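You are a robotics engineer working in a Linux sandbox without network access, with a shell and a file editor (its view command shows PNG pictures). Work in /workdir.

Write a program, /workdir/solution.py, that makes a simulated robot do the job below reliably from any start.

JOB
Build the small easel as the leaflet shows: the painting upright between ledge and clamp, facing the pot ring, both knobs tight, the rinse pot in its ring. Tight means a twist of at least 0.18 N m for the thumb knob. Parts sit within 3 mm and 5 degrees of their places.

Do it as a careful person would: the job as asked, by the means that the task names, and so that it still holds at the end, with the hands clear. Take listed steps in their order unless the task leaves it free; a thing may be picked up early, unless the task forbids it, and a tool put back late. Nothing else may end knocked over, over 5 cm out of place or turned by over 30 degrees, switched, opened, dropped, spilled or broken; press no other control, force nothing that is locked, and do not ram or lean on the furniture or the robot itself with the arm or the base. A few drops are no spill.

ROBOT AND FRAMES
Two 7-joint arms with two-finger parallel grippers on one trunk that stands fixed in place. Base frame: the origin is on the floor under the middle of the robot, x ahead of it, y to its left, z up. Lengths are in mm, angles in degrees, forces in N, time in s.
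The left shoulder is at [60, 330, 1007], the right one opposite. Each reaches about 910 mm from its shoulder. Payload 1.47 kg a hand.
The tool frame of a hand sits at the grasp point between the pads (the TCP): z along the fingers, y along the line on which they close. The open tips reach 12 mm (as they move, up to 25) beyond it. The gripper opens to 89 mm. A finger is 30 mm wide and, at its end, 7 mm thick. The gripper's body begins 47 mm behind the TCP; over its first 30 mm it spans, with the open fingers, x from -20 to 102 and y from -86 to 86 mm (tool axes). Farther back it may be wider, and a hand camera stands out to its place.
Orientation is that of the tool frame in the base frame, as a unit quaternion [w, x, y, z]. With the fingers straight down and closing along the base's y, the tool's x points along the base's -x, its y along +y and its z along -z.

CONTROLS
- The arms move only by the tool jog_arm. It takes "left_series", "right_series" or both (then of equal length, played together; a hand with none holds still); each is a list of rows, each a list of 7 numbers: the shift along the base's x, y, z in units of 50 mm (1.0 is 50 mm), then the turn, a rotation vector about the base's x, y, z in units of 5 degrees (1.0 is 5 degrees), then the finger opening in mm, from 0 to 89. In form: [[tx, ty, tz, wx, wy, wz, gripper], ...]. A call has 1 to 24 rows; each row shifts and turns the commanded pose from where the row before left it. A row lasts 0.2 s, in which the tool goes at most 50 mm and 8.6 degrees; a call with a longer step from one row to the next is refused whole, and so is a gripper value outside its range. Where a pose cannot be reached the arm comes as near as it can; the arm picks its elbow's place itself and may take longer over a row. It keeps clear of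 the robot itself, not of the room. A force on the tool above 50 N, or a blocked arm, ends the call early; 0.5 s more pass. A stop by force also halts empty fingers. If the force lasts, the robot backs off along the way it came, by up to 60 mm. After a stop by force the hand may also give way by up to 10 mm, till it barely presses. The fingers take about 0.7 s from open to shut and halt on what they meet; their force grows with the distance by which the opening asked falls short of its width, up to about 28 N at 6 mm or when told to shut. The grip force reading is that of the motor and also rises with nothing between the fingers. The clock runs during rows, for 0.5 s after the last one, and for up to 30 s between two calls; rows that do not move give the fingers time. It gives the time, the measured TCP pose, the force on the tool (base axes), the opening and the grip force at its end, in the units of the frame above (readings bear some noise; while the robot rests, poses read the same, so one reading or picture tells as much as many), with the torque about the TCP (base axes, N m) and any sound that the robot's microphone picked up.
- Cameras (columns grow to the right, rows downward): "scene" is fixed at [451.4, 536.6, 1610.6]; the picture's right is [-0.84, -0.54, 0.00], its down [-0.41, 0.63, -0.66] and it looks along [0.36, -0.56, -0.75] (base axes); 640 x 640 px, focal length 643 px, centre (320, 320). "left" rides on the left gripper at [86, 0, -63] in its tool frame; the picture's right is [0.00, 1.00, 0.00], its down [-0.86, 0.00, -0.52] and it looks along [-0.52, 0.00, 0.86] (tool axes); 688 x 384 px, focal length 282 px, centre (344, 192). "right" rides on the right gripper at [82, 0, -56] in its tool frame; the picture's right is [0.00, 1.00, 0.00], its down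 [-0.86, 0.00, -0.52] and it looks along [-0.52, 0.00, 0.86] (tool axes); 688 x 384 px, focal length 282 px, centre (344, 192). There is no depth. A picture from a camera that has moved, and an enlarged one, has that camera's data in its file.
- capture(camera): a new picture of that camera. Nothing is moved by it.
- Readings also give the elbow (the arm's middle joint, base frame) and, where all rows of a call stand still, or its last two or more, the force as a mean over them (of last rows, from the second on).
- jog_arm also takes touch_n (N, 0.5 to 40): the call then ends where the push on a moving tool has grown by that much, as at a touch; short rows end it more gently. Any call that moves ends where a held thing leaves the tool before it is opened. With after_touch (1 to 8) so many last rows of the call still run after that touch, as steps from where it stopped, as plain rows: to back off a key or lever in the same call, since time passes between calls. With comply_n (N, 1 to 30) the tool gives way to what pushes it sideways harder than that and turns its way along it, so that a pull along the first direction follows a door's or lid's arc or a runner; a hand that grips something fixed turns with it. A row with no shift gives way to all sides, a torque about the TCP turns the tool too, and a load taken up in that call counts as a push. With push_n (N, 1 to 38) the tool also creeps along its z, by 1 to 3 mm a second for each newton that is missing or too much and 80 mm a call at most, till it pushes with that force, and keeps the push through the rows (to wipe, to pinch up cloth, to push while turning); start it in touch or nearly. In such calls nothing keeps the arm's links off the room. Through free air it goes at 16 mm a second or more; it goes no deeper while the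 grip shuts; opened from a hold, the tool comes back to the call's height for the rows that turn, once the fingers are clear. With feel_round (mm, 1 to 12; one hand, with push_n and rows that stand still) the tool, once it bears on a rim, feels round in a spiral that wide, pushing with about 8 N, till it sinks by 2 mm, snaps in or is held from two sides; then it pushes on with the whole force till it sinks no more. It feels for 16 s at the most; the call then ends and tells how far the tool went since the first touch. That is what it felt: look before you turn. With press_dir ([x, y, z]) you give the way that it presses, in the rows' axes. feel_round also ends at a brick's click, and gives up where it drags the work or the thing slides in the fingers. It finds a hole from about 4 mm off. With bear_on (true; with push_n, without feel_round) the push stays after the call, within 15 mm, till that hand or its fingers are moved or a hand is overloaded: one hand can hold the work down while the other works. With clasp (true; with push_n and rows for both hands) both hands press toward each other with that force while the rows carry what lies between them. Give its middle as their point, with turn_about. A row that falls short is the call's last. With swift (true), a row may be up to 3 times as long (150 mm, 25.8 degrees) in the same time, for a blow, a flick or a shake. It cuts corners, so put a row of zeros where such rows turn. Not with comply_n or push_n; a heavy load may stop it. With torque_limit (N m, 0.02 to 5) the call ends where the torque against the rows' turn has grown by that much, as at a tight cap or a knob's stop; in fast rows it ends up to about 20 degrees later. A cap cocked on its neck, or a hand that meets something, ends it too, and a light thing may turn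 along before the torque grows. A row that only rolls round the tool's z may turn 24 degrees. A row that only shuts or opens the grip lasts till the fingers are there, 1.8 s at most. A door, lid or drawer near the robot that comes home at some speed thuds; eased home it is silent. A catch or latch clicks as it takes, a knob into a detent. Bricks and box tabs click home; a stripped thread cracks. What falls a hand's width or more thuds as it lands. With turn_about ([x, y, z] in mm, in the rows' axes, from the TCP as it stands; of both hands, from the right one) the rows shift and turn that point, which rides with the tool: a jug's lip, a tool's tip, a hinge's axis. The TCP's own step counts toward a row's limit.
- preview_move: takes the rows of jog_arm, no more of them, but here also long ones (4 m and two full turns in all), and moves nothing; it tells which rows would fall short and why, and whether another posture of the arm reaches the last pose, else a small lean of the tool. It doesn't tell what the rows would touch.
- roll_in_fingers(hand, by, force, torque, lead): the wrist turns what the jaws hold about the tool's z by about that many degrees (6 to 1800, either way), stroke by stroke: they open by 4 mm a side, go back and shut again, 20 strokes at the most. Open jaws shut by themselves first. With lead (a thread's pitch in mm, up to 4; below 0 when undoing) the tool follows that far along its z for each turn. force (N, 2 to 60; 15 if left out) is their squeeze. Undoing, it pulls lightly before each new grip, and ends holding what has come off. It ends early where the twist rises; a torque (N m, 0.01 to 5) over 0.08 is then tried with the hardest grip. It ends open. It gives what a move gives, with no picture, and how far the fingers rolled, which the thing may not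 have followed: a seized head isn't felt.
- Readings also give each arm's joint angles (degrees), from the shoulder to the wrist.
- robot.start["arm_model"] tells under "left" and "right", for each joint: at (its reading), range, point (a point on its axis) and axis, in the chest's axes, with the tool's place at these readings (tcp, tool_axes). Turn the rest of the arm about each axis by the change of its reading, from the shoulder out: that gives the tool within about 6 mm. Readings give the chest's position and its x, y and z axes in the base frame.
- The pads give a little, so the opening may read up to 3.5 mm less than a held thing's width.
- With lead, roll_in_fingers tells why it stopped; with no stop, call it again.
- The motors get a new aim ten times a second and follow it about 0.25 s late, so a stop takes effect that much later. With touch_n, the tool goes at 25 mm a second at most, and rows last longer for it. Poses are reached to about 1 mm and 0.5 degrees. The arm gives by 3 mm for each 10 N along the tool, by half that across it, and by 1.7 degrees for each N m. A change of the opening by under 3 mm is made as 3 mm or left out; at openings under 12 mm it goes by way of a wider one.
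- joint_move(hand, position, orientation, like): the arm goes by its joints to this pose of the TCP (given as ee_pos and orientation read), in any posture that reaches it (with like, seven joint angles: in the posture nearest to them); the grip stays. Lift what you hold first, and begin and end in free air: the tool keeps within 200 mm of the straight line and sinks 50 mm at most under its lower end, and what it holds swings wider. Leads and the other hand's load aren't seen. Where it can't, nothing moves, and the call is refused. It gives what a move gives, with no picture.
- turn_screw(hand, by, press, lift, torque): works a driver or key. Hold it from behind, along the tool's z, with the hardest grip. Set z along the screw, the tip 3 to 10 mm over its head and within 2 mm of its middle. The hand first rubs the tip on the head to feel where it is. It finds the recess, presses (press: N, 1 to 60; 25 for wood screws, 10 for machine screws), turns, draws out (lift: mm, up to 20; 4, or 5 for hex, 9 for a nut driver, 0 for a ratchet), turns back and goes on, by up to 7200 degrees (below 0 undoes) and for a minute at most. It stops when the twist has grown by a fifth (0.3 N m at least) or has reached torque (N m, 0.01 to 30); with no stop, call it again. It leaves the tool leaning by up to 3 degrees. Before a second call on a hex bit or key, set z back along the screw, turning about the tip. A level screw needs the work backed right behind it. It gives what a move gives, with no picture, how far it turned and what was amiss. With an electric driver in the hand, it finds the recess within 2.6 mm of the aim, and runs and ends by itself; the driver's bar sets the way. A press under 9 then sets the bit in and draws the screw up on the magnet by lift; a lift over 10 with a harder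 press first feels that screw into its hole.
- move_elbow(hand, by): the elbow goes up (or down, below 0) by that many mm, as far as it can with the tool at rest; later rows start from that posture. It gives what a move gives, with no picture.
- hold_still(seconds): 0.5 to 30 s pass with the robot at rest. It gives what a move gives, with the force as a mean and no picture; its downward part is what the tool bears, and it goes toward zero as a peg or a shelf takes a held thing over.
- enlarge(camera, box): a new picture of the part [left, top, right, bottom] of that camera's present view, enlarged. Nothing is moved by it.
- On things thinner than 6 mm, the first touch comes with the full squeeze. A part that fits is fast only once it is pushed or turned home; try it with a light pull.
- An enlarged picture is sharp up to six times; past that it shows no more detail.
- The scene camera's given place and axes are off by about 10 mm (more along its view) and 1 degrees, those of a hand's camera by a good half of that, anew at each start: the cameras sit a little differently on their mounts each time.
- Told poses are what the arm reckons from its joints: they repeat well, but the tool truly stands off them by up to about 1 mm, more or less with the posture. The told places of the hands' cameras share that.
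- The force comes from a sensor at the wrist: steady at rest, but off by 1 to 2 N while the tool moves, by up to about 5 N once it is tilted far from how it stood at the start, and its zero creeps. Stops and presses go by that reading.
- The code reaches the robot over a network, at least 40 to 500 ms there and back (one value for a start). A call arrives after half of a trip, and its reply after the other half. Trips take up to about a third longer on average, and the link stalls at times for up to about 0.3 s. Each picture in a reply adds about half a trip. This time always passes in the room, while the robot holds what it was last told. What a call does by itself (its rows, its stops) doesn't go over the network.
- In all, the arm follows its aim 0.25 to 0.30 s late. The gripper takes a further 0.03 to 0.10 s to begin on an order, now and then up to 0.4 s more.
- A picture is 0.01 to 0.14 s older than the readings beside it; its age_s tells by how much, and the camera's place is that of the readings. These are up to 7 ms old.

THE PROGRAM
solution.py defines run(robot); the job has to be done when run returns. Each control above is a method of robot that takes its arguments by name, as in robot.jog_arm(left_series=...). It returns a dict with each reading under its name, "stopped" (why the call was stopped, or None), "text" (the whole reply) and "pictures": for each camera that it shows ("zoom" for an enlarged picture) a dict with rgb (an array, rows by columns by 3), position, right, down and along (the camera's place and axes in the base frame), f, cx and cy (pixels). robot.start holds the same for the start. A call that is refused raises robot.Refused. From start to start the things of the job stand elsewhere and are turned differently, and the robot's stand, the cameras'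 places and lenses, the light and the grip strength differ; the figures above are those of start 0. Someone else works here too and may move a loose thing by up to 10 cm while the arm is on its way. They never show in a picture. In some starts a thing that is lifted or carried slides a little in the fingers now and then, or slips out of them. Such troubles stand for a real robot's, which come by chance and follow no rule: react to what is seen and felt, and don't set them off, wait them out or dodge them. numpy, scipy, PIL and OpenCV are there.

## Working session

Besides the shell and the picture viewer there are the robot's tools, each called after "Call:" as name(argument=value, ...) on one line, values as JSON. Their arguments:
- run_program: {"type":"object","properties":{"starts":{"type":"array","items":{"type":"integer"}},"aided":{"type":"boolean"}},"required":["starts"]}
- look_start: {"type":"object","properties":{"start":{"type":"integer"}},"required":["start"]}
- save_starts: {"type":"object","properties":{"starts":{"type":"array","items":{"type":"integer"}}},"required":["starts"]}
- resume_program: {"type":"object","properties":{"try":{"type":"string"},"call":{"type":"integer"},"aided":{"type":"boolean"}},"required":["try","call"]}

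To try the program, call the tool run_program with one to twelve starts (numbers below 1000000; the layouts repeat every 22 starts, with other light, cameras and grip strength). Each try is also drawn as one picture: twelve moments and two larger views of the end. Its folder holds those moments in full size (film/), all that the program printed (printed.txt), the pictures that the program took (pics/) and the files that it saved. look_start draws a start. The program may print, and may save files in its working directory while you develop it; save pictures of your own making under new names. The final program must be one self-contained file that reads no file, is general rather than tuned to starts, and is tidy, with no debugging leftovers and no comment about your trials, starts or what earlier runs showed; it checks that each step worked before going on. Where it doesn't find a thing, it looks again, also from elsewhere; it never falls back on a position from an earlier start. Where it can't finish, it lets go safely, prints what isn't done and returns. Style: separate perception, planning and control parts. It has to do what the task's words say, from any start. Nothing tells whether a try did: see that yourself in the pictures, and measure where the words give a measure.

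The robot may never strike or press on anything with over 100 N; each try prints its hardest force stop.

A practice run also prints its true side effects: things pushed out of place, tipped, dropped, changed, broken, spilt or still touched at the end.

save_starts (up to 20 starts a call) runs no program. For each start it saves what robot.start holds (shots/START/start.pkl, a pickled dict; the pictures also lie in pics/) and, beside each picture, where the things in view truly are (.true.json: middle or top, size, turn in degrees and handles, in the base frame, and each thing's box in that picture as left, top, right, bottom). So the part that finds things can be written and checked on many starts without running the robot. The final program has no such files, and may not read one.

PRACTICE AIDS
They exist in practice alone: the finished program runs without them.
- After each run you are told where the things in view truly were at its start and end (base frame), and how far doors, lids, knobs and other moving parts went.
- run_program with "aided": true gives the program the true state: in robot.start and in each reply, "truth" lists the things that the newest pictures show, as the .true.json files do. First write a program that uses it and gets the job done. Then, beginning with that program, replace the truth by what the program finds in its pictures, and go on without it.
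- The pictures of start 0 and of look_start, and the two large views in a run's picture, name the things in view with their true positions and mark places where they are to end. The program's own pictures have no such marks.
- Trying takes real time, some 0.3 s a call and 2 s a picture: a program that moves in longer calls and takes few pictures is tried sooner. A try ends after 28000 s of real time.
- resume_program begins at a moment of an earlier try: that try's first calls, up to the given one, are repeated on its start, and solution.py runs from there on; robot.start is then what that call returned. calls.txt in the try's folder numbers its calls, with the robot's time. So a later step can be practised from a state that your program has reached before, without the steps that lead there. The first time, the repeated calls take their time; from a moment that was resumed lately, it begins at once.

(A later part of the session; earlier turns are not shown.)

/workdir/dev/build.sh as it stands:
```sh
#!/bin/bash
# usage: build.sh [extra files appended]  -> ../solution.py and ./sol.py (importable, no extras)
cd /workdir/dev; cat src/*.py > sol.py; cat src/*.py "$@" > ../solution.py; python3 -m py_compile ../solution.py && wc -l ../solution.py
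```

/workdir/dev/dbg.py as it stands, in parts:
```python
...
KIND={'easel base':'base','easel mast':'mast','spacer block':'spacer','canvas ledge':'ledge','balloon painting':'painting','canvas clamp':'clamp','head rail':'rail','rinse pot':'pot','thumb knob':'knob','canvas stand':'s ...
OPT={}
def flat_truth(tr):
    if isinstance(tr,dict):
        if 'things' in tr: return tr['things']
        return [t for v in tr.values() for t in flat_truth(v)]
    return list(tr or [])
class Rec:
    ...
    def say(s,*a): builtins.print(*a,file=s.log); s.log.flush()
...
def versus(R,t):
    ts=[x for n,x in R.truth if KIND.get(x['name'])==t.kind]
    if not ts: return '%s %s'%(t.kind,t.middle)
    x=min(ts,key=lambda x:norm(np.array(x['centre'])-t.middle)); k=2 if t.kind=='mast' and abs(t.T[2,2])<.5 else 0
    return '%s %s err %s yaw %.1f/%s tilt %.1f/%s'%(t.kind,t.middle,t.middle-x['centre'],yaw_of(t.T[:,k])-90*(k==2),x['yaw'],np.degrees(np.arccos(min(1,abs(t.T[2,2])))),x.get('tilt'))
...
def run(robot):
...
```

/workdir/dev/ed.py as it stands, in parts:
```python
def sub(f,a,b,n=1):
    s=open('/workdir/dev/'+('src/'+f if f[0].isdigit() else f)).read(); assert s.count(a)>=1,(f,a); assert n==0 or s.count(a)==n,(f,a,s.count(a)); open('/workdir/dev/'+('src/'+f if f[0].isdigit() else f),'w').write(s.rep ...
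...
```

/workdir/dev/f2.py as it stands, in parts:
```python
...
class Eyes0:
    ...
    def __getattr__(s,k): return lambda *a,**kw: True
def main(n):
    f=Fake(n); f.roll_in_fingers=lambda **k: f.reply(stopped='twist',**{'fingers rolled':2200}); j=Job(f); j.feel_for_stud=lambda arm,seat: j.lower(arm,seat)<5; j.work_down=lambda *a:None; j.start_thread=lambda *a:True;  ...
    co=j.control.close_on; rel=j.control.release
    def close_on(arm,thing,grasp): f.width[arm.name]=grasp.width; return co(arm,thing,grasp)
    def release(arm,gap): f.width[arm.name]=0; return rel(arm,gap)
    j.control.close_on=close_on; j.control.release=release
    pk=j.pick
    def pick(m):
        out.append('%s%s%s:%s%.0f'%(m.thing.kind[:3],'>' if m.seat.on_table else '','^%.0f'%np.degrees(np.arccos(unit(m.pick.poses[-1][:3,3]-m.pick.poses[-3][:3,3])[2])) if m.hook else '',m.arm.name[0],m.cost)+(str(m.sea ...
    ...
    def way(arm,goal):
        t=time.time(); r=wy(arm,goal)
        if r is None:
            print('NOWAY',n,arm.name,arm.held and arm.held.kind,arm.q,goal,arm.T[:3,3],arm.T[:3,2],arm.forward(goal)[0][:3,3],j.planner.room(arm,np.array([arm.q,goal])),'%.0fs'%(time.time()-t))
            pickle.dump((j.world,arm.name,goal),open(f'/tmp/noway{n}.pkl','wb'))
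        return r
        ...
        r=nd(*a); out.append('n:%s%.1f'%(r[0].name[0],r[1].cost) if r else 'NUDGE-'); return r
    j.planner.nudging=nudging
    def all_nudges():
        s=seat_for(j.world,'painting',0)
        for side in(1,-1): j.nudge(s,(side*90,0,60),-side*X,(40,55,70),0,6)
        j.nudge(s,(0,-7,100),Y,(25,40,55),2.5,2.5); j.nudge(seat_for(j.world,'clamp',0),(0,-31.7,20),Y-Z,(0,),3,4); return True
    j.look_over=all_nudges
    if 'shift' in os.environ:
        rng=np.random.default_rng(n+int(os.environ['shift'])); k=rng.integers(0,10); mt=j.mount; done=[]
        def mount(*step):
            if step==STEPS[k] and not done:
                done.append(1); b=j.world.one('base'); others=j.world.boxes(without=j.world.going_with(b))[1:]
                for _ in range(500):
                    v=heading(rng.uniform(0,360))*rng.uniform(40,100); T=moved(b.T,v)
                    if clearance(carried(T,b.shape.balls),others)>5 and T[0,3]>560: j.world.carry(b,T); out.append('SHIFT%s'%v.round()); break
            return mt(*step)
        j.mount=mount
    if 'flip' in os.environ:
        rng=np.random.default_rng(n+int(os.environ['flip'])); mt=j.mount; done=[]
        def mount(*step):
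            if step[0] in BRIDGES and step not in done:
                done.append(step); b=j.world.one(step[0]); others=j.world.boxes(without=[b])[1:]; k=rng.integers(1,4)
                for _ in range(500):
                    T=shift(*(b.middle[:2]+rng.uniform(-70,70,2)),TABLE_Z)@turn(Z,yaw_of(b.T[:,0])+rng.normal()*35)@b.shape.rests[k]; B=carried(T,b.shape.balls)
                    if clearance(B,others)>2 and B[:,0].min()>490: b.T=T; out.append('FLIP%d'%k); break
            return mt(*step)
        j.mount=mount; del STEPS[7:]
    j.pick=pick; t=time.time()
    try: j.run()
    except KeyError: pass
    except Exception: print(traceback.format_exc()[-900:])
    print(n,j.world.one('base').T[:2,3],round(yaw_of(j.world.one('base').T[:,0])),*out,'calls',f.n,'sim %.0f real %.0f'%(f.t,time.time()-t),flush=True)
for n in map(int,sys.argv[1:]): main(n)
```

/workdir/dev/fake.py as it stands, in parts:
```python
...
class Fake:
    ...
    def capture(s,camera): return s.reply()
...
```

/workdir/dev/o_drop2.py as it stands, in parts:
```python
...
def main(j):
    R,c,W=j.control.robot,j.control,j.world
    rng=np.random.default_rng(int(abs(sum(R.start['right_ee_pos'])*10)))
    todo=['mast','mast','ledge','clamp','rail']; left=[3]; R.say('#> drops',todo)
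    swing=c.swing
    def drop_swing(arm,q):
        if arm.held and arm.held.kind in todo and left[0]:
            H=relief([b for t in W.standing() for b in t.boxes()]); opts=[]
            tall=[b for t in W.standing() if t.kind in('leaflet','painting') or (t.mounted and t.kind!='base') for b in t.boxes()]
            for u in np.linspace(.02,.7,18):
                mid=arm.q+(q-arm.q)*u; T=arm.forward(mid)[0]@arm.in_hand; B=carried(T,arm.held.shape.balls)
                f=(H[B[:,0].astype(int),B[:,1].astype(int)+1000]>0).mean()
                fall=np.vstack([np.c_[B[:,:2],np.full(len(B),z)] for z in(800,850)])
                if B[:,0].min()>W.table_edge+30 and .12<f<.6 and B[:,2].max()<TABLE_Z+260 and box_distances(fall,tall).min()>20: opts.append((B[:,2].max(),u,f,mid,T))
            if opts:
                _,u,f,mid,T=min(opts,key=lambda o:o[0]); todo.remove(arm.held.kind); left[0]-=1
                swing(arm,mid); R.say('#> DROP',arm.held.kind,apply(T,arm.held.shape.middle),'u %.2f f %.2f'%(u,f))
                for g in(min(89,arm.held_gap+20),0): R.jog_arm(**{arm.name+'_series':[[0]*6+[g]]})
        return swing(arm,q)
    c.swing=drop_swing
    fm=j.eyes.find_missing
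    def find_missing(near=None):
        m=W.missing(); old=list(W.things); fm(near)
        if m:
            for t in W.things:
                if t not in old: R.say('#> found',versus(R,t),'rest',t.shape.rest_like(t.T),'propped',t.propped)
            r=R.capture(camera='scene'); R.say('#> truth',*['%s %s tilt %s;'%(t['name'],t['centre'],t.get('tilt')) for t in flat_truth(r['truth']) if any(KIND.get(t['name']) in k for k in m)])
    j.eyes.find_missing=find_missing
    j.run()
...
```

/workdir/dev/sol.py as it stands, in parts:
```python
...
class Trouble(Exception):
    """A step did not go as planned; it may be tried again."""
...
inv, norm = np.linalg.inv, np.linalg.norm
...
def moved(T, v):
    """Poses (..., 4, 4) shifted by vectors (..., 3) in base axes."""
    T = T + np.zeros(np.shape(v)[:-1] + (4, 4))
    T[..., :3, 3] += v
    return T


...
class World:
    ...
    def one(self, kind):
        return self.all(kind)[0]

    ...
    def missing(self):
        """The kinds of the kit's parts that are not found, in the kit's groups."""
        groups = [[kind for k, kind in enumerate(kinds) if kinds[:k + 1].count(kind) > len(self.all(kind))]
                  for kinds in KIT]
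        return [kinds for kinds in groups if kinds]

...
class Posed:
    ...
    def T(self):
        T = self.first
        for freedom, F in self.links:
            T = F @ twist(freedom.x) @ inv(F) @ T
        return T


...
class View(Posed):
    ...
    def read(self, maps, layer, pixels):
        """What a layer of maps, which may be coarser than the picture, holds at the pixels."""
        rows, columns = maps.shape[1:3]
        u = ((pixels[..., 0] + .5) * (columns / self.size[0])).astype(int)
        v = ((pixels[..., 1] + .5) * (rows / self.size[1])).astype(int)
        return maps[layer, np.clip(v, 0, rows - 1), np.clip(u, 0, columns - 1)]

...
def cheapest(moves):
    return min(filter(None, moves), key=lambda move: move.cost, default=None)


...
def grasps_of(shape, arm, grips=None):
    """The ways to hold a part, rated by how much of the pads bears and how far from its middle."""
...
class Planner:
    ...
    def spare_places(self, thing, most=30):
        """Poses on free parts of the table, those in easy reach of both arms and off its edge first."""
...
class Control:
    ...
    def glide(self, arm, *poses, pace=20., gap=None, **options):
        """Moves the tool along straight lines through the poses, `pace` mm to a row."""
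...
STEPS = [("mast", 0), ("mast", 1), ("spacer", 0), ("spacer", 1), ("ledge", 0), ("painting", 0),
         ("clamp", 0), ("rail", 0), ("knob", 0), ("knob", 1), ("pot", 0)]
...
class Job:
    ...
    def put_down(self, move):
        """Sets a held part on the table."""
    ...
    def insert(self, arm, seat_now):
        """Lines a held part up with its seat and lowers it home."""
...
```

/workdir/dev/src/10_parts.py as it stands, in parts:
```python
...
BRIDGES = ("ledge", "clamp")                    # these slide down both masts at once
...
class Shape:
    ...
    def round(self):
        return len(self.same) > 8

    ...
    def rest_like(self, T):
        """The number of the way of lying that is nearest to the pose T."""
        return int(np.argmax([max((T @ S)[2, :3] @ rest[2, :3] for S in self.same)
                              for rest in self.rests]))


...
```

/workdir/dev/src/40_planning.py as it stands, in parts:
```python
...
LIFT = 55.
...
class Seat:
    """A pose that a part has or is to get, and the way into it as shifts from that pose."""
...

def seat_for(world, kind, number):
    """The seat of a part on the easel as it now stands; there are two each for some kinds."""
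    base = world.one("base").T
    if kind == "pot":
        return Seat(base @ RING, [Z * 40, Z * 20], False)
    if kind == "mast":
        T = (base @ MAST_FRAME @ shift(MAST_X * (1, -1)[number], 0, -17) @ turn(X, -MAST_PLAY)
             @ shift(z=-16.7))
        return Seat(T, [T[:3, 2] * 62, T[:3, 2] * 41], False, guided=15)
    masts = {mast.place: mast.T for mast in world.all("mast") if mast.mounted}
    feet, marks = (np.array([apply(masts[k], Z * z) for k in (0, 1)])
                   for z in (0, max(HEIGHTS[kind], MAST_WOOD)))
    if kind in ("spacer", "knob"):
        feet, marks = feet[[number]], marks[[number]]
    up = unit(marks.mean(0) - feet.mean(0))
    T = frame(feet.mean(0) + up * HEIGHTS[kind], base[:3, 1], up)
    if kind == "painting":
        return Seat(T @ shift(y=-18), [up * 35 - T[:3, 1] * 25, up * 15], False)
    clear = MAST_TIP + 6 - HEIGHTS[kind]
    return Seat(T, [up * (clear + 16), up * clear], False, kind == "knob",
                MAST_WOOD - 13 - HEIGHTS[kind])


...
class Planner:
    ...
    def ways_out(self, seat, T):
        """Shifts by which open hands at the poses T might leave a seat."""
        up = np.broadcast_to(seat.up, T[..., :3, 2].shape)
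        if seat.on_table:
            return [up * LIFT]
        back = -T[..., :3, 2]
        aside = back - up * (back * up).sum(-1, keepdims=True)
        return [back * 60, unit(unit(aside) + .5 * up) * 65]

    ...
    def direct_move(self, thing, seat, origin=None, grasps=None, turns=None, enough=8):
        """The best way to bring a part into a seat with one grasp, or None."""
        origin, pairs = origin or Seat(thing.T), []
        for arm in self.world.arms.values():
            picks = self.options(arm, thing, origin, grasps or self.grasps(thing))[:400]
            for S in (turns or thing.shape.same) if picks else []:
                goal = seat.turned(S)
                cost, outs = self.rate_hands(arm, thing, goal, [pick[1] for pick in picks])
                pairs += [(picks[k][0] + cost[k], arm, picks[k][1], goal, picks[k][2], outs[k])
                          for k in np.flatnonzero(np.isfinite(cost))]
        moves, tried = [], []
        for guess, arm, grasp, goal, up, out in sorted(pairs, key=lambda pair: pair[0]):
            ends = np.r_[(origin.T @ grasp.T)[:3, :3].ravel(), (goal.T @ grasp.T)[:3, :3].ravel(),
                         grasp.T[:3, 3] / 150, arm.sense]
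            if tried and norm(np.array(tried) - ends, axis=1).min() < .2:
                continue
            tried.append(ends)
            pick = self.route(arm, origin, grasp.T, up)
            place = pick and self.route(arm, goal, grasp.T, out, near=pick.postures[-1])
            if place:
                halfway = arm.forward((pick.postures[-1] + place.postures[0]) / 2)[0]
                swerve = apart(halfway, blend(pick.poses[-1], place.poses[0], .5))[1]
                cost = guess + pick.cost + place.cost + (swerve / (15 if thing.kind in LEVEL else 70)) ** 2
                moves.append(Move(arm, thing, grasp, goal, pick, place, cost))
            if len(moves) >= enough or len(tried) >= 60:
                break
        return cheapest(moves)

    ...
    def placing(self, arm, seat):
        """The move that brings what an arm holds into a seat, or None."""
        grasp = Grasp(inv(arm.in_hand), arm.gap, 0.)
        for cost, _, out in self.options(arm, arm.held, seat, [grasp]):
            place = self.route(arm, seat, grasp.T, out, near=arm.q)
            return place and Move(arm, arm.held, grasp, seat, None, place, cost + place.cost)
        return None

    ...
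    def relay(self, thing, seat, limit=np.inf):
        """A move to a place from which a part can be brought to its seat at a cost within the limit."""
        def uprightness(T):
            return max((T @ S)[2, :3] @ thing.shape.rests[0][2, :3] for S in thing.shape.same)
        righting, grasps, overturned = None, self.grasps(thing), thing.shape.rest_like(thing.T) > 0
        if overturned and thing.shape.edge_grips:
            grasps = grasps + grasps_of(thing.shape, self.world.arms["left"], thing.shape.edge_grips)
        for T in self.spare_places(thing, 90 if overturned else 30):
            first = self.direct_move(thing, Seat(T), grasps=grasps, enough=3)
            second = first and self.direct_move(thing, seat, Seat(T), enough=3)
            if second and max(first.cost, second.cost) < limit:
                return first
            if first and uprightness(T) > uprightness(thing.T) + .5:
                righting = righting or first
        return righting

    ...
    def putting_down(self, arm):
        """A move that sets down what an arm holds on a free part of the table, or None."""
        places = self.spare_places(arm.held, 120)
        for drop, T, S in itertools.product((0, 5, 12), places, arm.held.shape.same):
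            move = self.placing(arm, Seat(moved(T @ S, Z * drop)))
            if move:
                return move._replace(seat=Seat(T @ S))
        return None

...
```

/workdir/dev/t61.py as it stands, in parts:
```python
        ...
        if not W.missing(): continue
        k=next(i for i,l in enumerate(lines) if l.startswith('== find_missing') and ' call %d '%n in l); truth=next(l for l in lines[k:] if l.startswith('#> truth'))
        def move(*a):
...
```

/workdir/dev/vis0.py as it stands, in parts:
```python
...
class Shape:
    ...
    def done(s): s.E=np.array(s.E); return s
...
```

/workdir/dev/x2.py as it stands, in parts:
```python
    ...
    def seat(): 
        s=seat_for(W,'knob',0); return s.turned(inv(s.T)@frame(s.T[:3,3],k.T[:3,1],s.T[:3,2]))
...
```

```bash
cd /workdir/dev; export OMP_NUM_THREADS=1 OPENBLAS_NUM_THREADS=1; cat > /tmp/e.py <<'EOF'
from ed import *
sub('40_planning.py','''def seat_for(world, kind, number):''','''def table_seat(thing, T):
    """The seat of a part on the table; a hand has to rise farther to clear one that stands on end."""
    on_end = thing.kind in BRIDGES and abs(T[2, 0]) > .9
    return Seat(T, [Z * (thing.shape.radius + 35 if on_end else LIFT)])


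def seat_for(world, kind, number):''')
sub('40_planning.py','return [up * LIFT]','return [up * norm(seat.way[0])]')
sub('40_planning.py','origin or Seat(thing.T), []','origin or table_seat(thing, thing.T), []')
sub('40_planning.py','self.direct_move(thing, Seat(T), grasps=grasps, enough=3)','self.direct_move(thing, table_seat(thing, T), grasps=grasps, enough=3)')
sub('40_planning.py','self.direct_move(thing, seat, Seat(T), enough=3)','self.direct_move(thing, seat, table_seat(thing, T), enough=3)')
sub('40_planning.py','self.placing(arm, Seat(moved(T @ S, Z * drop)))','self.placing(arm, table_seat(arm.held, moved(T @ S, Z * drop)))')
EOF
PYTHONPATH=. python3 /tmp/e.py; ./build.sh; (flip=1 timeout 500 python3 f2.py 0 1 2 3 4 5 > /tmp/r1.txt 2>&1 &); flip=1 timeout 500 python3 f2.py 6 7 8 9 10 11 > /tmp/r2.txt 2>&1; sleep 10; cat /tmp/r1.txt /tmp/r2.txt | uniq | cut -c1-330
```

```text
2772 ../solution.py
NOWAY 0 left clamp [  32.8   88.6   80.1   54.  -143.7   71.2   87.5] [-19.6  17.9  21.8  94.5  22.6  78.5  67.5] [ 569.  -332.5  850.7] [ 0.8 -0.2 -0.5] [579.3 229.  990.7] [ 55.  113.9] 9s
The easel is built.
0 [605. -74.] 25 bas>:l13 mas:l3 mas:r2 spa:l2 spa:l3 FLIP2 [relay ledge 5s] led>:l4[793. 187.]r4 w14 led:l3 pai^30:r8 FLIP2 [relay clamp 5s] cla>:l6[563. 210.]r4 w20 cla:l7 n:l1.5 n:l1.0 n:r0.9 n:r0.9 calls 171 sim 331 real 37
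The easel is built.
1 [ 605. -116.] 30 bas>:r1 mas:l2 mas:r2 spa:l2 spa:r2 FLIP3 [relay ledge 7s] led>:l2[537. 324.]r4 w21 led:l6 pai^14:r4 FLIP1 [relay clamp 6s] cla>:r4[ 661. -354.]r4 w51 cla:r2 n:l1.2 n:r1.1 n:r0.9 n:r0.9 calls 170 sim 329 real 28
NO RELAY 2 ledge [683.8 150.3 766. ] [ 605. -104.] 29.999999999999996 {'left': (0, 154), 'right': (0, 154)}
Trouble: the ledge cannot be reached
NO RELAY 2 ledge [683.8 150.3 766. ] [ 605. -104.] 29.999999999999996 {'left': (0, 154), 'right': (0, 154)}
Trouble: the ledge cannot be reached
NO RELAY 2 ledge [683.8 150.3 766. ] [ 605. -104.] 29.999999999999996 {'left': (0, 154), 'right': (0, 154)}
Trouble: the ledge cannot be reached
NO RELAY 2 ledge [683.8 150.3 766. ] [ 605. -104.] 29.999999999999996 {'left': (0, 154), 'right': (0, 154)}
Trouble: the ledge cannot be reached
The easel is built.
2 [ 605. -104.] 30 bas>:l6 mas:l3 mas:r2 spa:l2 spa:r2 FLIP3 [relay ledge 4s] [relay ledge 3s] [relay ledge 3s] [relay ledge 4s] [relay ledge 2s] led>:l2[530. 127.]r4 w21 led:l3 pai^18:r5 FLIP1 [relay clamp 10s] cla>:r2[521. 151.]r5 w51 [relay clamp 1s] cla>:l4[653. 113.]r0 w51 cla:l2 n:l1.3 n:r1.0 n:r0.9 n:r0.9 calls 185 sim 35
The easel is built.
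3 [ 605. -104.] 25 bas>:r2 mas:l2 mas:r2 spa:l2 spa:r2 FLIP3 [relay ledge 7s] led>:l9[742. 155.]r4 w21 led:l3 pai^14:r4 FLIP3 [relay clamp 2s] cla>:r2[658.  90.]r5 w20 cla:l2 n:l1.2 n:l1.0 n:r0.9 n:r0.9 calls 175 sim 344 real 27
The easel is built.
4 [ 605. -104.] 20 bas>:r1 mas:r2 mas:r4 spa:l2 spa:r2 FLIP3 [relay ledge 3s] led>:l2[ 603. -359.]r4 w21 led:r3 pai^26:r7 FLIP3 [relay clamp 4s] cla>:r5[582. 239.]r5 w20 cla:l6 n:l1.6 n:l1.1 n:r0.9 n:r0.9 calls 173 sim 337 real 23

NOWAY 5 left None [-20.7  20.    7.2 121.   71.6  72.6  41.6] [  8.3  29.6   0.1  68.2   7.5 103.3  20. ] [562.1 241.9 901.6] [ 0.2 -0.9 -0.4] [ 571.9  220.4 1010.2] [11.  22.8] 3s
Trouble: no free way for the left arm
NOWAY 5 right None [-12.9  81.2  66.1 104.9 163.7  69.6 120.5] [-24.5  42.9  15.9  75.3  66.6 104.9 -72.5] [631.9 131.1 882.7] [0.9 0.4 0.1] [ 635.  -221.9 1051.5] [ 11.  118.5] 2s
NOWAY 5 right None [-12.9  81.2  66.1 104.9 163.7  69.6 120.5] [-24.5  42.9  15.9  75.3  66.6 104.9 -72.5] [631.9 131.1 882.7] [0.9 0.4 0.1] [ 635.  -221.9 1051.5] [ 11.  118.5] 3s
Trouble: no free way for the right arm
NOWAY 5 left None [-10. -20.   0. 125.   0.  50.   0.] [  -2.6   29.     3.   116.   102.4   61.7 -145. ] [ 526.1  412.2 1094.9] [ 0.4  0.1 -0.9] [645.1 150.  877.5] [169.9   7.7] 4s
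NOWAY 5 left None [-10. -20.   0. 125.   0.  50.   0.] [  -2.6   29.     3.   116.   102.4   61.7 -145. ] [ 526.1  412.2 1094.9] [ 0.4  0.1 -0.9] [645.1 150.  877.5] [169.9   7.7] 5s
Trouble: no free way for the left arm
NOWAY 5 left None [-10. -20.   0. 125.   0.  50.   0.] [  -2.6   29.     3.   116.   102.4   61.7 -145. ] [ 526.1  412.2 1094.9] [ 0.4  0.1 -0.9] [645.1 150.  877.5] [169.9   7.7] 5s
Trouble: no free way for the left arm
NOWAY 5 left None [-10. -20.   0. 125.   0.  50.   0.] [  -2.6   29.     3.   116.   102.4   61.7 -145. ] [ 526.1  412.2 1094.9] [ 0.4  0.1 -0.9] [645.1 150.  877.5] [169.9   7.7] 5s
Trouble: no free way for the left arm
NOWAY 5 left None [-10. -20.   0. 125.   0.  50.   0.] [  -2.6   29.     3.   116.   102.4   61.7 -145. ] [ 526.1  412.2 1094.9] [ 0.4  0.1 -0.9] [645.1 150.  877.5] [169.9   7.7] 5s
Trouble: no free way for the left arm
NOWAY 5 left None [-10. -20.   0. 125.   0.  50.   0.] [  -2.6   29.     3.   116.   102.4   61.7 -145. ] [ 526.1  412.2 1094.9] [ 0.4  0.1 -0.9] [645.1 150.  877.5] [169.9   7.7] 8s
Trouble: no free way for the left arm
NOWAY 5 left None [-10. -20.   0. 125.   0.  50.   0.] [  -2.6   29.     3.   116.   102.4   61.7 -145. ] [ 526.1  412.2 1094.9] [ 0.4  0.1 -0.9] [645.1 150.  877.5] [169.9   7.7] 8s
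NOWAY 5 left None [-10. -20.   0. 125.   0.  50.   0.] [  -2.6   29.     3.   116.   102.4   61.7 -145. ] [ 526.1  412.2 1094.9] [ 0.4  0.1 -0.9] [645.1 150.  877.5] [169.9   7.7] 9s
Trouble: no free way for the left arm
Not done: clamp
5 [605. -92.] 30 bas>:r2 mas:l2 mas:r2 spa:l2 spa:r2 FLIP2 [relay ledge 3s] led>:l1[558. 226.]r4 w14 led:l5 led:l5 pai^10:r4 FLIP2 [relay clamp 1s] cla>:r5[648. 128.]r4 w20 cla:l2 cla:l2 cla:l2 cla:l2 cla:l2 cla:l2 calls 163 sim 311 real 107
The easel is built.
6 [605. -92.] 25 bas>:r2 mas:r3 [relay mast 1s] mas>:l3[711. 363.]r0 w16 mas:l2 spa:l2 spa:r2 FLIP3 [relay ledge 6s] led>:l1[543. 311.]r4 w21 led:l7 pai:r7 FLIP2 [relay clamp 11s] cla>:r5[ 604. -291.]r4 w20 cla:r3 n:l1.1 n:l1.1 n:r0.9 n:r0.9 calls 176 sim 341 real 37
The easel is built.
7 [605. -86.] 20 bas>:r1 mas:r2 mas:l4 spa:l2 spa:l2 FLIP3 [relay ledge 5s] led>:l3[660. 288.]r4 w21 led:r4 pai^18:r5 FLIP1 [relay clamp 5s] cla>:r9[ 662. -249.]r4 w51 cla:r4 n:l1.4 n:l1.1 n:r0.9 n:r0.9 calls 165 sim 320 real 27
The easel is built.
8 [605. -92.] 25 bas>:l6 mas:l3 mas:r2 spa:l2 spa:l2 FLIP2 [relay ledge 2s] led>:r5[538. 135.]r4 w14 led:l3 pai:r10 FLIP3 [relay clamp 1s] cla>:r2[597. 150.]r5 w20 cla:l2 n:l1.2 n:l1.0 n:r0.9 n:r0.9 calls 176 sim 342 real 15
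The easel is built.
9 [605. -98.] 30 bas>:l2 mas:l2 mas:r2 spa:l2 spa:r2 FLIP3 [relay ledge 6s] led>:l3[ 660. -272.]r4 w21 led:r3 pai^14:r4 FLIP3 [relay clamp 4s] cla>:r10[602. 258.]r5 w20 cla:l3 n:l1.2 n:r1.1 n:r0.9 n:r0.9 calls 173 sim 335 real 27
The easel is built.
10 [605. -86.] 20 bas>:r1 mas:r2 mas:r4 spa:l2 spa:l2 FLIP1 [relay ledge 5s] led>:l2[519. 292.]r4 w52 led:l3 pai:r6 FLIP1 [relay clamp 3s] cla>:r4[ 656. -249.]r4 w51 cla:r1 n:l1.4 n:r1.1 n:r1.0 n:r0.9 calls 166 sim 316 real 21
NO RELAY 11 ledge [733.  110.3 766. ] [605. -86.] 25.0 {'left': (0, 149), 'right': (0, 149)}
Trouble: the ledge cannot be reached
The easel is built.
11 [605. -86.] 25 bas>:l8 mas:r3 [relay mast 1s] mas>:r5[ 703. -292.]r0 w16 mas:r2 spa:l2 spa:r2 FLIP2 [relay ledge 6s] [relay ledge 2s] led>:l4[ 625. -232.]r4 w14 led:l5 pai^30:r8 FLIP1 [relay clamp 2s] cla>:r12[559. 135.]r4 w51 cla:l1 n:l1.3 n:l1.1 n:r0.9 n:r0.9 calls 187 sim 361 real 25
```

```bash
cd /workdir/dev; pgrep -af "f2.py|t61|t49" ; export OMP_NUM_THREADS=1 OPENBLAS_NUM_THREADS=1; ./build.sh; flip=1 timeout 500 python3 f2.py 5 12 13 14 15 > /tmp/r3.txt 2>&1 & flip=1 timeout 500 python3 f2.py 16 17 18 19 > /tmp/r4.txt 2>&1; wait; cat /tmp/r3.txt /tmp/r4.txt | uniq | cut -c1-300
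```

```text
2772 ../solution.py
The easel is built.
5 [605. -92.] 30 bas>:r2 mas:l2 mas:r2 spa:l2 spa:r2 FLIP2 [relay ledge 4s] led>:l1[558. 226.]r4 w14 led:l7 pai^10:r4 FLIP2 [relay clamp 7s] cla>:r2[521. 231.]r4 w20 cla:l1 n:l1.3 n:r1.1 n:r0.9 n:r0.9 calls 173 sim 331 real 32
The easel is built.
12 [605. -86.] 25 bas>:r3 bas>:r1 mas:l3 mas:r2 spa:l2 spa:r2 FLIP3 [relay ledge 5s] led>:l1[540. 232.]r4 w21 led:l4 pai:r7 FLIP3 [relay clamp 14s] cla>:r13[ 659. -311.]r4 w20 cla:r2 n:l1.1 n:l1.1 n:r0.9 n:r0.9 calls 175 sim 338 real 34
The easel is built.
13 [595. -98.] 25 bas>:r2 mas:r2 mas:r5 spa:l3 spa:r2 FLIP1 [relay ledge 7s] led>:l5[717. 103.]r4 w52 [relay ledge 2s] led>:l5[644. 108.]r4 w14 led:l3 pai:r8 FLIP3 [relay clamp 13s] cla>:r2[ 700. -292.]r5 w20 [relay clamp 1s] cla>:r4[589. 133.]r0 w51 cla:l2 n:l1.3 n:l1.1 n:r0.9 n:r0.9 calls 197 sim 
The easel is built.
14 [605. -98.] 25 bas>:r3 bas>:r2 mas:r2 mas:r6 spa:l2 spa:r2 FLIP3 [relay ledge 5s] led>:l6[519. 272.]r4 w21 led:l3 pai^22:r6 FLIP3 [relay clamp 4s] cla>:r3[ 637. -270.]r4 w20 cla:r2 n:l1.4 n:l1.1 n:r0.9 n:r0.9 calls 173 sim 336 real 30
NO RELAY 15 ledge [617.3  95.2 766. ] [605. -92.] 19.999999999999996 {'left': (0, 106), 'right': (0, 106)}
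Trouble: the ledge cannot be reached
NO RELAY 15 ledge [617.3  95.2 766. ] [605. -92.] 19.999999999999996 {'left': (0, 106), 'right': (0, 106)}
Trouble: the ledge cannot be reached
The easel is built.
15 [605. -92.] 20 bas>:r1 mas:r2 mas:l4 spa:l2 spa:r2 FLIP2 [relay ledge 11s] [relay ledge 11s] [relay ledge 4s] led>:l3[ 621. -249.]r4 w14 [relay ledge 5s] led>:l2[601. 212.]r4 w14 led:l3 pai:r6 FLIP2 [relay clamp 5s] cla>:r1[ 678. -250.]r4 w20 cla:l4 n:l1.5 n:l1.1 n:r0.9 n:r0.9 calls 183 sim 363 r
The easel is built.
16 [605. -80.] 25 bas>:r1 mas:l3 mas:r2 spa:l2 spa:l2 FLIP3 [relay ledge 4s] led>:l8[742. 155.]r4 w21 led:l3 pai^26:r7 FLIP3 [relay clamp 17s] cla>:r4[ 699. -329.]r4 w20 cla:r3 n:l1.2 n:l1.1 n:r0.9 n:r0.9 calls 167 sim 329 real 34
The easel is built.
17 [ 605. -110.] 25 bas>:l9 mas:l2 mas:r2 spa:l2 spa:l3 FLIP3 [relay ledge 2s] led>:l1[639. 110.]r4 w21 led:l3 pai^22:r6 FLIP2 [relay clamp 3s] cla>:r2[632. 128.]r4 w20 cla:l2 n:l1.2 n:l1.0 n:r0.9 n:r0.9 calls 172 sim 336 real 22
NO RELAY 18 ledge [719.6 118.3 766. ] [605. -80.] 25.0 {'left': (0, 149), 'right': (0, 149)}
Trouble: the ledge cannot be reached
NO RELAY 18 ledge [719.6 118.3 766. ] [605. -80.] 25.0 {'left': (0, 149), 'right': (0, 149)}
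Trouble: the ledge cannot be reached
The easel is built.
18 [605. -80.] 25 bas>:r2 mas:l2 mas:r2 spa:l2 spa:r2 FLIP2 [relay ledge 6s] [relay ledge 10s] [relay ledge 7s] led>:l6[517. 277.]r4 w14 led:l3 pai^26:r7 FLIP2 [relay clamp 2s] cla>:r2[659. 114.]r4 w20 cla:l4 n:l1.4 n:l1.0 n:r0.9 n:r0.9 calls 168 sim 334 real 42
NO RELAY 19 ledge [670.6 102.  766. ] [ 605. -104.] 29.999999999999996 {'left': (0, 154), 'right': (0, 154)}
Trouble: the ledge cannot be reached
The easel is built.
19 [ 605. -104.] 30 bas>:r1 mas:l2 mas:r2 spa:l2 spa:r2 FLIP3 [relay ledge 9s] [relay ledge 3s] led>:l2[543.  80.]r4 w21 led:l3 pai:r12 FLIP1 [relay clamp 3s] cla>:r4[ 610. -272.]r4 w51 cla:r5 n:l1.4 n:r1.1 n:r0.9 n:r0.9 calls 165 sim 323 real 32
```

```bash
cd /workdir/dev; export OMP_NUM_THREADS=1 OPENBLAS_NUM_THREADS=1; cat > o_flip.py <<'EOF'
# practice only: turns the ledge and the clamp over before their steps, to try the righting
def flip(j,kind,k,say):
    c,W,P=j.control,j.world,j.planner; thing=W.one(kind); s=thing.shape; rests=s.rests
    for targets in([4,5],[k]):
        grasps=P.grasps(thing)+(grasps_of(s,W.arms['left'],s.edge_grips) if s.rest_like(thing.T) else []); moves=[]
        for n in range(4):
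            s.rests=[rests[targets[n%len(targets)]]]; places=P.spare_places(thing,25); s.rests=rests
            moves+=[m for m in(P.direct_move(thing,table_seat(thing,T),grasps=grasps,enough=2) for T in places) if m]
            if len(moves)>2: break
        m=cheapest(moves); say('#> flip',kind,targets,m and (m.arm.name,m.seat.T[:3,3],round(m.cost,1),m.grasp.width))
        if not m: return
        c.glide(m.arm,j.pick(m),pace=10); j.put_down(m)
def main(j):
    R,c,W=j.control.robot,j.control,j.world
    rng=np.random.default_rng(int(abs(sum(R.start['right_ee_pos'])*10))); mount=j.mount; done=[]
    def truth(kind):
        r=R.capture(camera='scene'); R.say('#> truth',*['%s %s tilt %s;'%(t['name'],t['centre'],t.get('tilt')) for t in flat_truth(r['truth']) if KIND.get(t['name'])==kind])
    def flipping(kind,number):
        if kind in BRIDGES and kind not in done:
            done.append(kind); flip(j,kind,rng.choice([1,1,2,3]),R.say); W.things.remove(W.one(kind)); raise Trouble('forgotten on purpose')
        return mount(kind,number)
    j.mount=flipping
    fm=j.eyes.find_missing
    def find_missing(near=None):
        m=W.missing(); old=list(W.things); fm(near)
        if m:
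            for t in W.things:
                if t not in old: R.say('#> found',versus(R,t),'rest',t.shape.rest_like(t.T),'propped',t.propped)
            truth(m[0][0])
    j.eyes.find_missing=find_missing
    del STEPS[7:]; j.run()
OPT['main']=main
EOF
cat > /tmp/t.py <<'EOF'
import sys; sys.path.insert(0,'/workdir/dev')
src=open('/workdir/dev/f2.py').read().replace("for n in map(int,sys.argv[1:]): main(n)","")
src=src.replace("    j.pick=pick; t=time.time()","""    mt=j.mount; done=[]
    def mount(kind,number):
        if kind in BRIDGES and kind not in done: done.append(kind); flip(j,kind,1+n%3,print)
        return mt(kind,number)
    j.mount=mount; del STEPS[7:]
    j.pick=pick; t=time.time()""")
exec(src); exec(open('/workdir/dev/o_flip.py').read().split('def main')[0])
for n in map(int,sys.argv[1:]): main(n)
EOF
python3 /tmp/t.py 0 1 > /tmp/r3.txt 2>&1 & python3 /tmp/t.py 2 3 > /tmp/r4.txt 2>&1; wait; cat /tmp/r3.txt /tmp/r4.txt | cut -c1-420; ./build.sh dbg.py o_flip.py
```

```text
#> flip ledge [4, 5] ('left', array([541.9,  89.5, 850. ]), np.float64(2.3), 52)
#> flip ledge [1] ('right', array([608.3, 132.2, 761. ]), np.float64(5.1), 52)
#> flip clamp [4, 5] ('right', array([579.9, 132.5, 820. ]), np.float64(2.5), 51)
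#> flip clamp [1] None
The easel is built.
0 [605. -74.] 25 bas>:l13 mas:l3 mas:r2 spa:l2 spa:l3 led>:l2[542.  90.]r4 w52 led>:r5[608. 132.]r1 w52 [relay ledge 5s] led>:l5[545. 272.]r4 w52 led:l7 pai^30:r8 cla>:r2[580. 132.]r4 w51 cla:r2 n:l1.2 n:l1.0 n:r0.9 n:r0.9 calls 199 sim 393 real 125
#> flip ledge [4, 5] ('left', array([581.5, 209.9, 850. ]), np.float64(2.6), 52)
#> flip ledge [2] ('right', array([560.9, 265.2, 774. ]), np.float64(1.3), 14)
NO RELAY 1 ledge [570. 260. 766.] [ 605. -116.] 29.999999999999996 {'left': (0, 154), 'right': (0, 154)}
Trouble: the ledge cannot be reached
NO RELAY 1 ledge [570. 260. 766.] [ 605. -116.] 29.999999999999996 {'left': (0, 154), 'right': (0, 154)}
Trouble: the ledge cannot be reached
#> flip clamp [4, 5] ('right', array([720.8,  93.7, 820. ]), np.float64(2.6), 51)
#> flip clamp [2] None
The easel is built.
1 [ 605. -116.] 30 bas>:r1 mas:l2 mas:r2 spa:l2 spa:r2 led>:l3[581. 210.]r4 w52 led>:r1[561. 265.]r2 w14 [relay ledge 8s] [relay ledge 7s] [relay ledge 4s] led>:l2[582. 276.]r4 w14 led:l4 pai^14:r4 cla>:r3[721.  94.]r4 w51 cla:l3 n:l1.3 n:l1.0 n:r0.9 n:r0.9 calls 201 sim 392 real 118
#> flip ledge [4, 5] ('left', array([539.7,  51.7, 850. ]), np.float64(2.3), 52)
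#> flip ledge [3] None
#> flip clamp [4, 5] ('right', array([616.8, 109.5, 820. ]), np.float64(2.2), 51)
#> flip clamp [3] ('left', array([733.1, 130.5, 757.8]), np.float64(1.0), 20)
The easel is built.
2 [ 605. -104.] 30 bas>:l6 mas:l3 mas:r2 spa:l2 spa:r2 led>:l2[540.  52.]r4 w52 led:l3 pai^18:r5 cla>:r2[617. 110.]r4 w51 cla>:l1[733. 130.]r3 w20 [relay clamp 3s] cla>:l2[553. 152.]r4 w20 [relay clamp 25s] cla>:l3[ 560. -312.]r4 w20 cla:r2 n:l1.6 n:l1.0 n:r0.9 n:r0.9 calls 217 sim 419 real 150
#> flip ledge [4, 5] ('left', array([537.6, 115.5, 850. ]), np.float64(2.4), 52)
#> flip ledge [1] ('left', array([582.2, 302. , 761. ]), np.float64(1.8), 52)
#> flip clamp [4, 5] ('right', array([557.2,  69.8, 820. ]), np.float64(2.4), 51)
#> flip clamp [1] None
The easel is built.
3 [ 605. -104.] 25 bas>:r2 mas:l2 mas:r2 spa:l2 spa:r2 led>:l2[538. 115.]r4 w52 led>:l2[582. 302.]r1 w52 [relay ledge 6s] led>:l5[525. 212.]r4 w52 led:l7 pai^14:r4 cla>:r2[557.  70.]r4 w51 cla:r1 n:l1.2 n:l1.1 n:r0.9 n:r0.9 calls 203 sim 396 real 105
2905 ../solution.py
```

```bash
cd /workdir/dev; sed -i 's/for n in range(4):/for n in range(10):/; s/if len(moves)>2: break/if moves: break/' o_flip.py; ./build.sh dbg.py o_flip.py; rm -rf src_039; cp -r src src_039
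```

```text
2905 ../solution.py
```

Call:
run_program(starts=[96,98,100,102], aided=true)

```text
start 96: the program ran to its end; ended at 743 s after 349 calls; force stops 0; side effects: none; picture: runs/039_start96/film.png
truly, at the start (base frame, mm): easel base middle [707.0, -102.0, 769.0], turned -74.0 degrees; easel mast middle [685.0, 81.0, 748.0], turned -92.0 degrees; spacer block middle [534.0, 143.0, 753.0], turned -58.0 degrees; easel mast middle [709.0, -278.0, 748.0], turned -91.0 degrees; spacer block middle [534.0, 218.0, 753.0], turned -118.0 degrees; canvas ledge middle [735.0, 145.0, 750.0], turned 5.0 degrees; balloon painting middle [928.0, -420.0, 813.0], turned -54.0 degrees; canvas clamp middle [740.0, -355.0, 750.0], turned -15.0 degrees; head rail middle [598.0, -452.0, 747.0], turned -8.0 degrees; rinse pot middle [775.0, 272.0, 765.0], turned -67.0 degrees; thumb knob middle [657.0, 228.0, 749.0], turned -56.0 degrees; thumb knob middle [637.0, 280.0, 749.0], turned -93.0 degrees
truly, at the end (base frame, mm): easel base middle [606.0, -92.0, 769.0], turned 25.0 degrees; easel mast middle [638.0, -31.0, 889.0], turned -65.0 degrees; spacer block middle [545.0, -92.0, 807.0], turned -65.0 degrees; easel mast middle [539.0, -77.0, 889.0], turned 25.0 degrees; spacer block middle [645.0, -45.0, 807.0], turned -65.0 degrees; canvas ledge middle [597.0, -71.0, 832.0], turned 25.0 degrees; balloon painting middle [596.0, -67.0, 901.0], turned 25.0 degrees; canvas clamp middle [585.0, -47.0, 966.0], turned 25.0 degrees; head rail middle [598.0, -452.0, 747.0], turned -8.0 degrees; rinse pot middle [775.0, 272.0, 765.0], turned -67.0 degrees; thumb knob middle [657.0, 228.0, 749.0], turned -56.0 degrees; thumb knob middle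 [637.0, 280.0, 749.0], turned -93.0 degrees
Trouble: forgotten on purpose
Trouble: forgotten on purpose
Trouble: the clamp could not be gripped
Trouble: the clamp lies elsewhere
The easel is built.

start 98: the program ran to its end; ended at 638 s after 346 calls; force stops 0; side effects: none; picture: runs/039_start98/film.png
truly, at the start (base frame, mm): easel base middle [660.0, -86.0, 769.0], turned -92.0 degrees; easel mast middle [669.0, 81.0, 748.0], turned -88.0 degrees; spacer block middle [565.0, 152.0, 753.0], turned -112.0 degrees; easel mast middle [633.0, -255.0, 748.0], turned -96.0 degrees; spacer block middle [594.0, 323.0, 753.0], turned -100.0 degrees; canvas ledge middle [792.0, 147.0, 750.0], turned 5.0 degrees; balloon painting middle [830.0, -393.0, 813.0], turned -61.0 degrees; canvas clamp middle [653.0, -347.0, 750.0], turned -12.0 degrees; head rail middle [613.0, -460.0, 747.0], turned -28.0 degrees; rinse pot middle [758.0, 246.0, 765.0], turned -62.0 degrees; thumb knob middle [642.0, 222.0, 749.0], turned -77.0 degrees; thumb knob middle [726.0, 330.0, 749.0], turned -110.0 degrees
truly, at the end (base frame, mm): easel base middle [604.0, -86.0, 769.0], turned 20.0 degrees; easel mast middle [538.0, -65.0, 889.0], turned 20.0 degrees; spacer block middle [647.0, -42.0, 807.0], turned -70.0 degrees; easel mast middle [642.0, -28.0, 889.0], turned 20.0 degrees; spacer block middle [543.0, -80.0, 807.0], turned -160.0 degrees; canvas ledge middle [597.0, -64.0, 832.0], turned 20.0 degrees; balloon painting middle [594.0, -60.0, 901.0], turned 20.0 degrees; canvas clamp middle [588.0, -38.0, 966.0], turned 20.0 degrees; head rail middle [613.0, -460.0, 747.0], turned -28.0 degrees; rinse pot middle [758.0, 246.0, 765.0],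 turned -62.0 degrees; thumb knob middle [642.0, 222.0, 749.0], turned -77.0 degrees; thumb knob middle [726.0, 330.0, 749.0], turned -110.0 degrees; canvas stand middle [830.0, -394.0, 760.0], turned -61.0 degrees
Trouble: the ledge slipped out of the left hand
Trouble: forgotten on purpose
The easel is built.

start 100: the program ran to its end; ended at 767 s after 388 calls; force stops 0; side effects: none; picture: runs/039_start100/film.png
truly, at the start (base frame, mm): easel base middle [716.0, -80.0, 769.0], turned -92.0 degrees; easel mast middle [703.0, 79.0, 748.0], turned -89.0 degrees; spacer block middle [525.0, 189.0, 753.0], turned -103.0 degrees; easel mast middle [660.0, -271.0, 748.0], turned -92.0 degrees; spacer block middle [572.0, 276.0, 753.0], turned -72.0 degrees; canvas ledge middle [747.0, 145.0, 750.0], turned 3.0 degrees; balloon painting middle [832.0, -435.0, 813.0], turned -63.0 degrees; canvas clamp middle [629.0, -348.0, 750.0], turned 0.0 degrees; head rail middle [618.0, -465.0, 747.0], turned 26.0 degrees; rinse pot middle [773.0, 286.0, 765.0], turned -111.0 degrees; thumb knob middle [601.0, 144.0, 749.0], turned -100.0 degrees; thumb knob middle [642.0, 236.0, 749.0], turned -56.0 degrees
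truly, at the end (base frame, mm): easel base middle [605.0, -87.0, 769.0], turned 25.0 degrees; easel mast middle [639.0, -25.0, 889.0], turned -65.0 degrees; spacer block middle [644.0, -40.0, 807.0], turned -65.0 degrees; easel mast middle [539.0, -71.0, 889.0], turned 25.0 degrees; spacer block middle [545.0, -86.0, 807.0], turned -155.0 degrees; canvas ledge middle [597.0, -66.0, 832.0], turned 25.0 degrees; balloon painting middle [596.0, -61.0, 901.0], turned 25.0 degrees; canvas clamp middle [587.0, -40.0, 966.0], turned 25.0 degrees; head rail middle [618.0, -465.0, 747.0], turned 26.0 degrees; rinse pot middle [773.0, 286.0, 765.0], turned -111.0 degrees; thumb knob middle [642.0, 236.0, 749.0], turned -56.0 degrees; canvas stand middle [832.0, -435.0, 760.0], turned -63.0 degrees
Trouble: forgotten on purpose
Trouble: forgotten on purpose
The easel is built.

start 102: the program ran to its end; ended at 781 s after 393 calls; force stops 0; side effects: none; picture: runs/039_start102/film.png
truly, at the start (base frame, mm): easel base middle [736.0, -107.0, 769.0], turned -94.0 degrees; easel mast middle [720.0, 59.0, 748.0], turned -92.0 degrees; spacer block middle [554.0, 221.0, 753.0], turned -106.0 degrees; easel mast middle [655.0, -273.0, 748.0], turned -90.0 degrees; spacer block middle [593.0, 333.0, 753.0], turned -116.0 degrees; canvas ledge middle [657.0, 127.0, 750.0], turned -1.0 degrees; balloon painting middle [888.0, -336.0, 813.0], turned -103.0 degrees; canvas clamp middle [630.0, -342.0, 750.0], turned 0.0 degrees; head rail middle [645.0, -447.0, 747.0], turned 32.0 degrees; rinse pot middle [758.0, 249.0, 765.0], turned -64.0 degrees; thumb knob middle [648.0, 203.0, 749.0], turned -98.0 degrees; thumb knob middle [649.0, 269.0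, 749.0], turned -71.0 degrees
truly, at the end (base frame, mm): easel base middle [605.0, -98.0, 769.0], turned 25.0 degrees; easel mast middle [537.0, -83.0, 889.0], turned 25.0 degrees; spacer block middle [544.0, -97.0, 807.0], turned -65.0 degrees; easel mast middle [637.0, -37.0, 889.0], turned 25.0 degrees; spacer block middle [644.0, -52.0, 807.0], turned -65.0 degrees; canvas ledge middle [596.0, -78.0, 825.0], turned -155.0 degrees; balloon painting middle [594.0, -73.0, 901.0], turned 25.0 degrees; canvas clamp middle [584.0, -53.0, 966.0], turned 25.0 degrees; head rail middle [645.0, -447.0, 747.0], turned 32.0 degrees; rinse pot middle [758.0, 249.0, 765.0], turned -64.0 degrees; thumb knob middle [649.0, 269.0, 749.0], turned -71.0 degrees
Trouble: forgotten on purpose
Trouble: the ledge cannot be reached
Trouble: forgotten on purpose
The easel is built.
```

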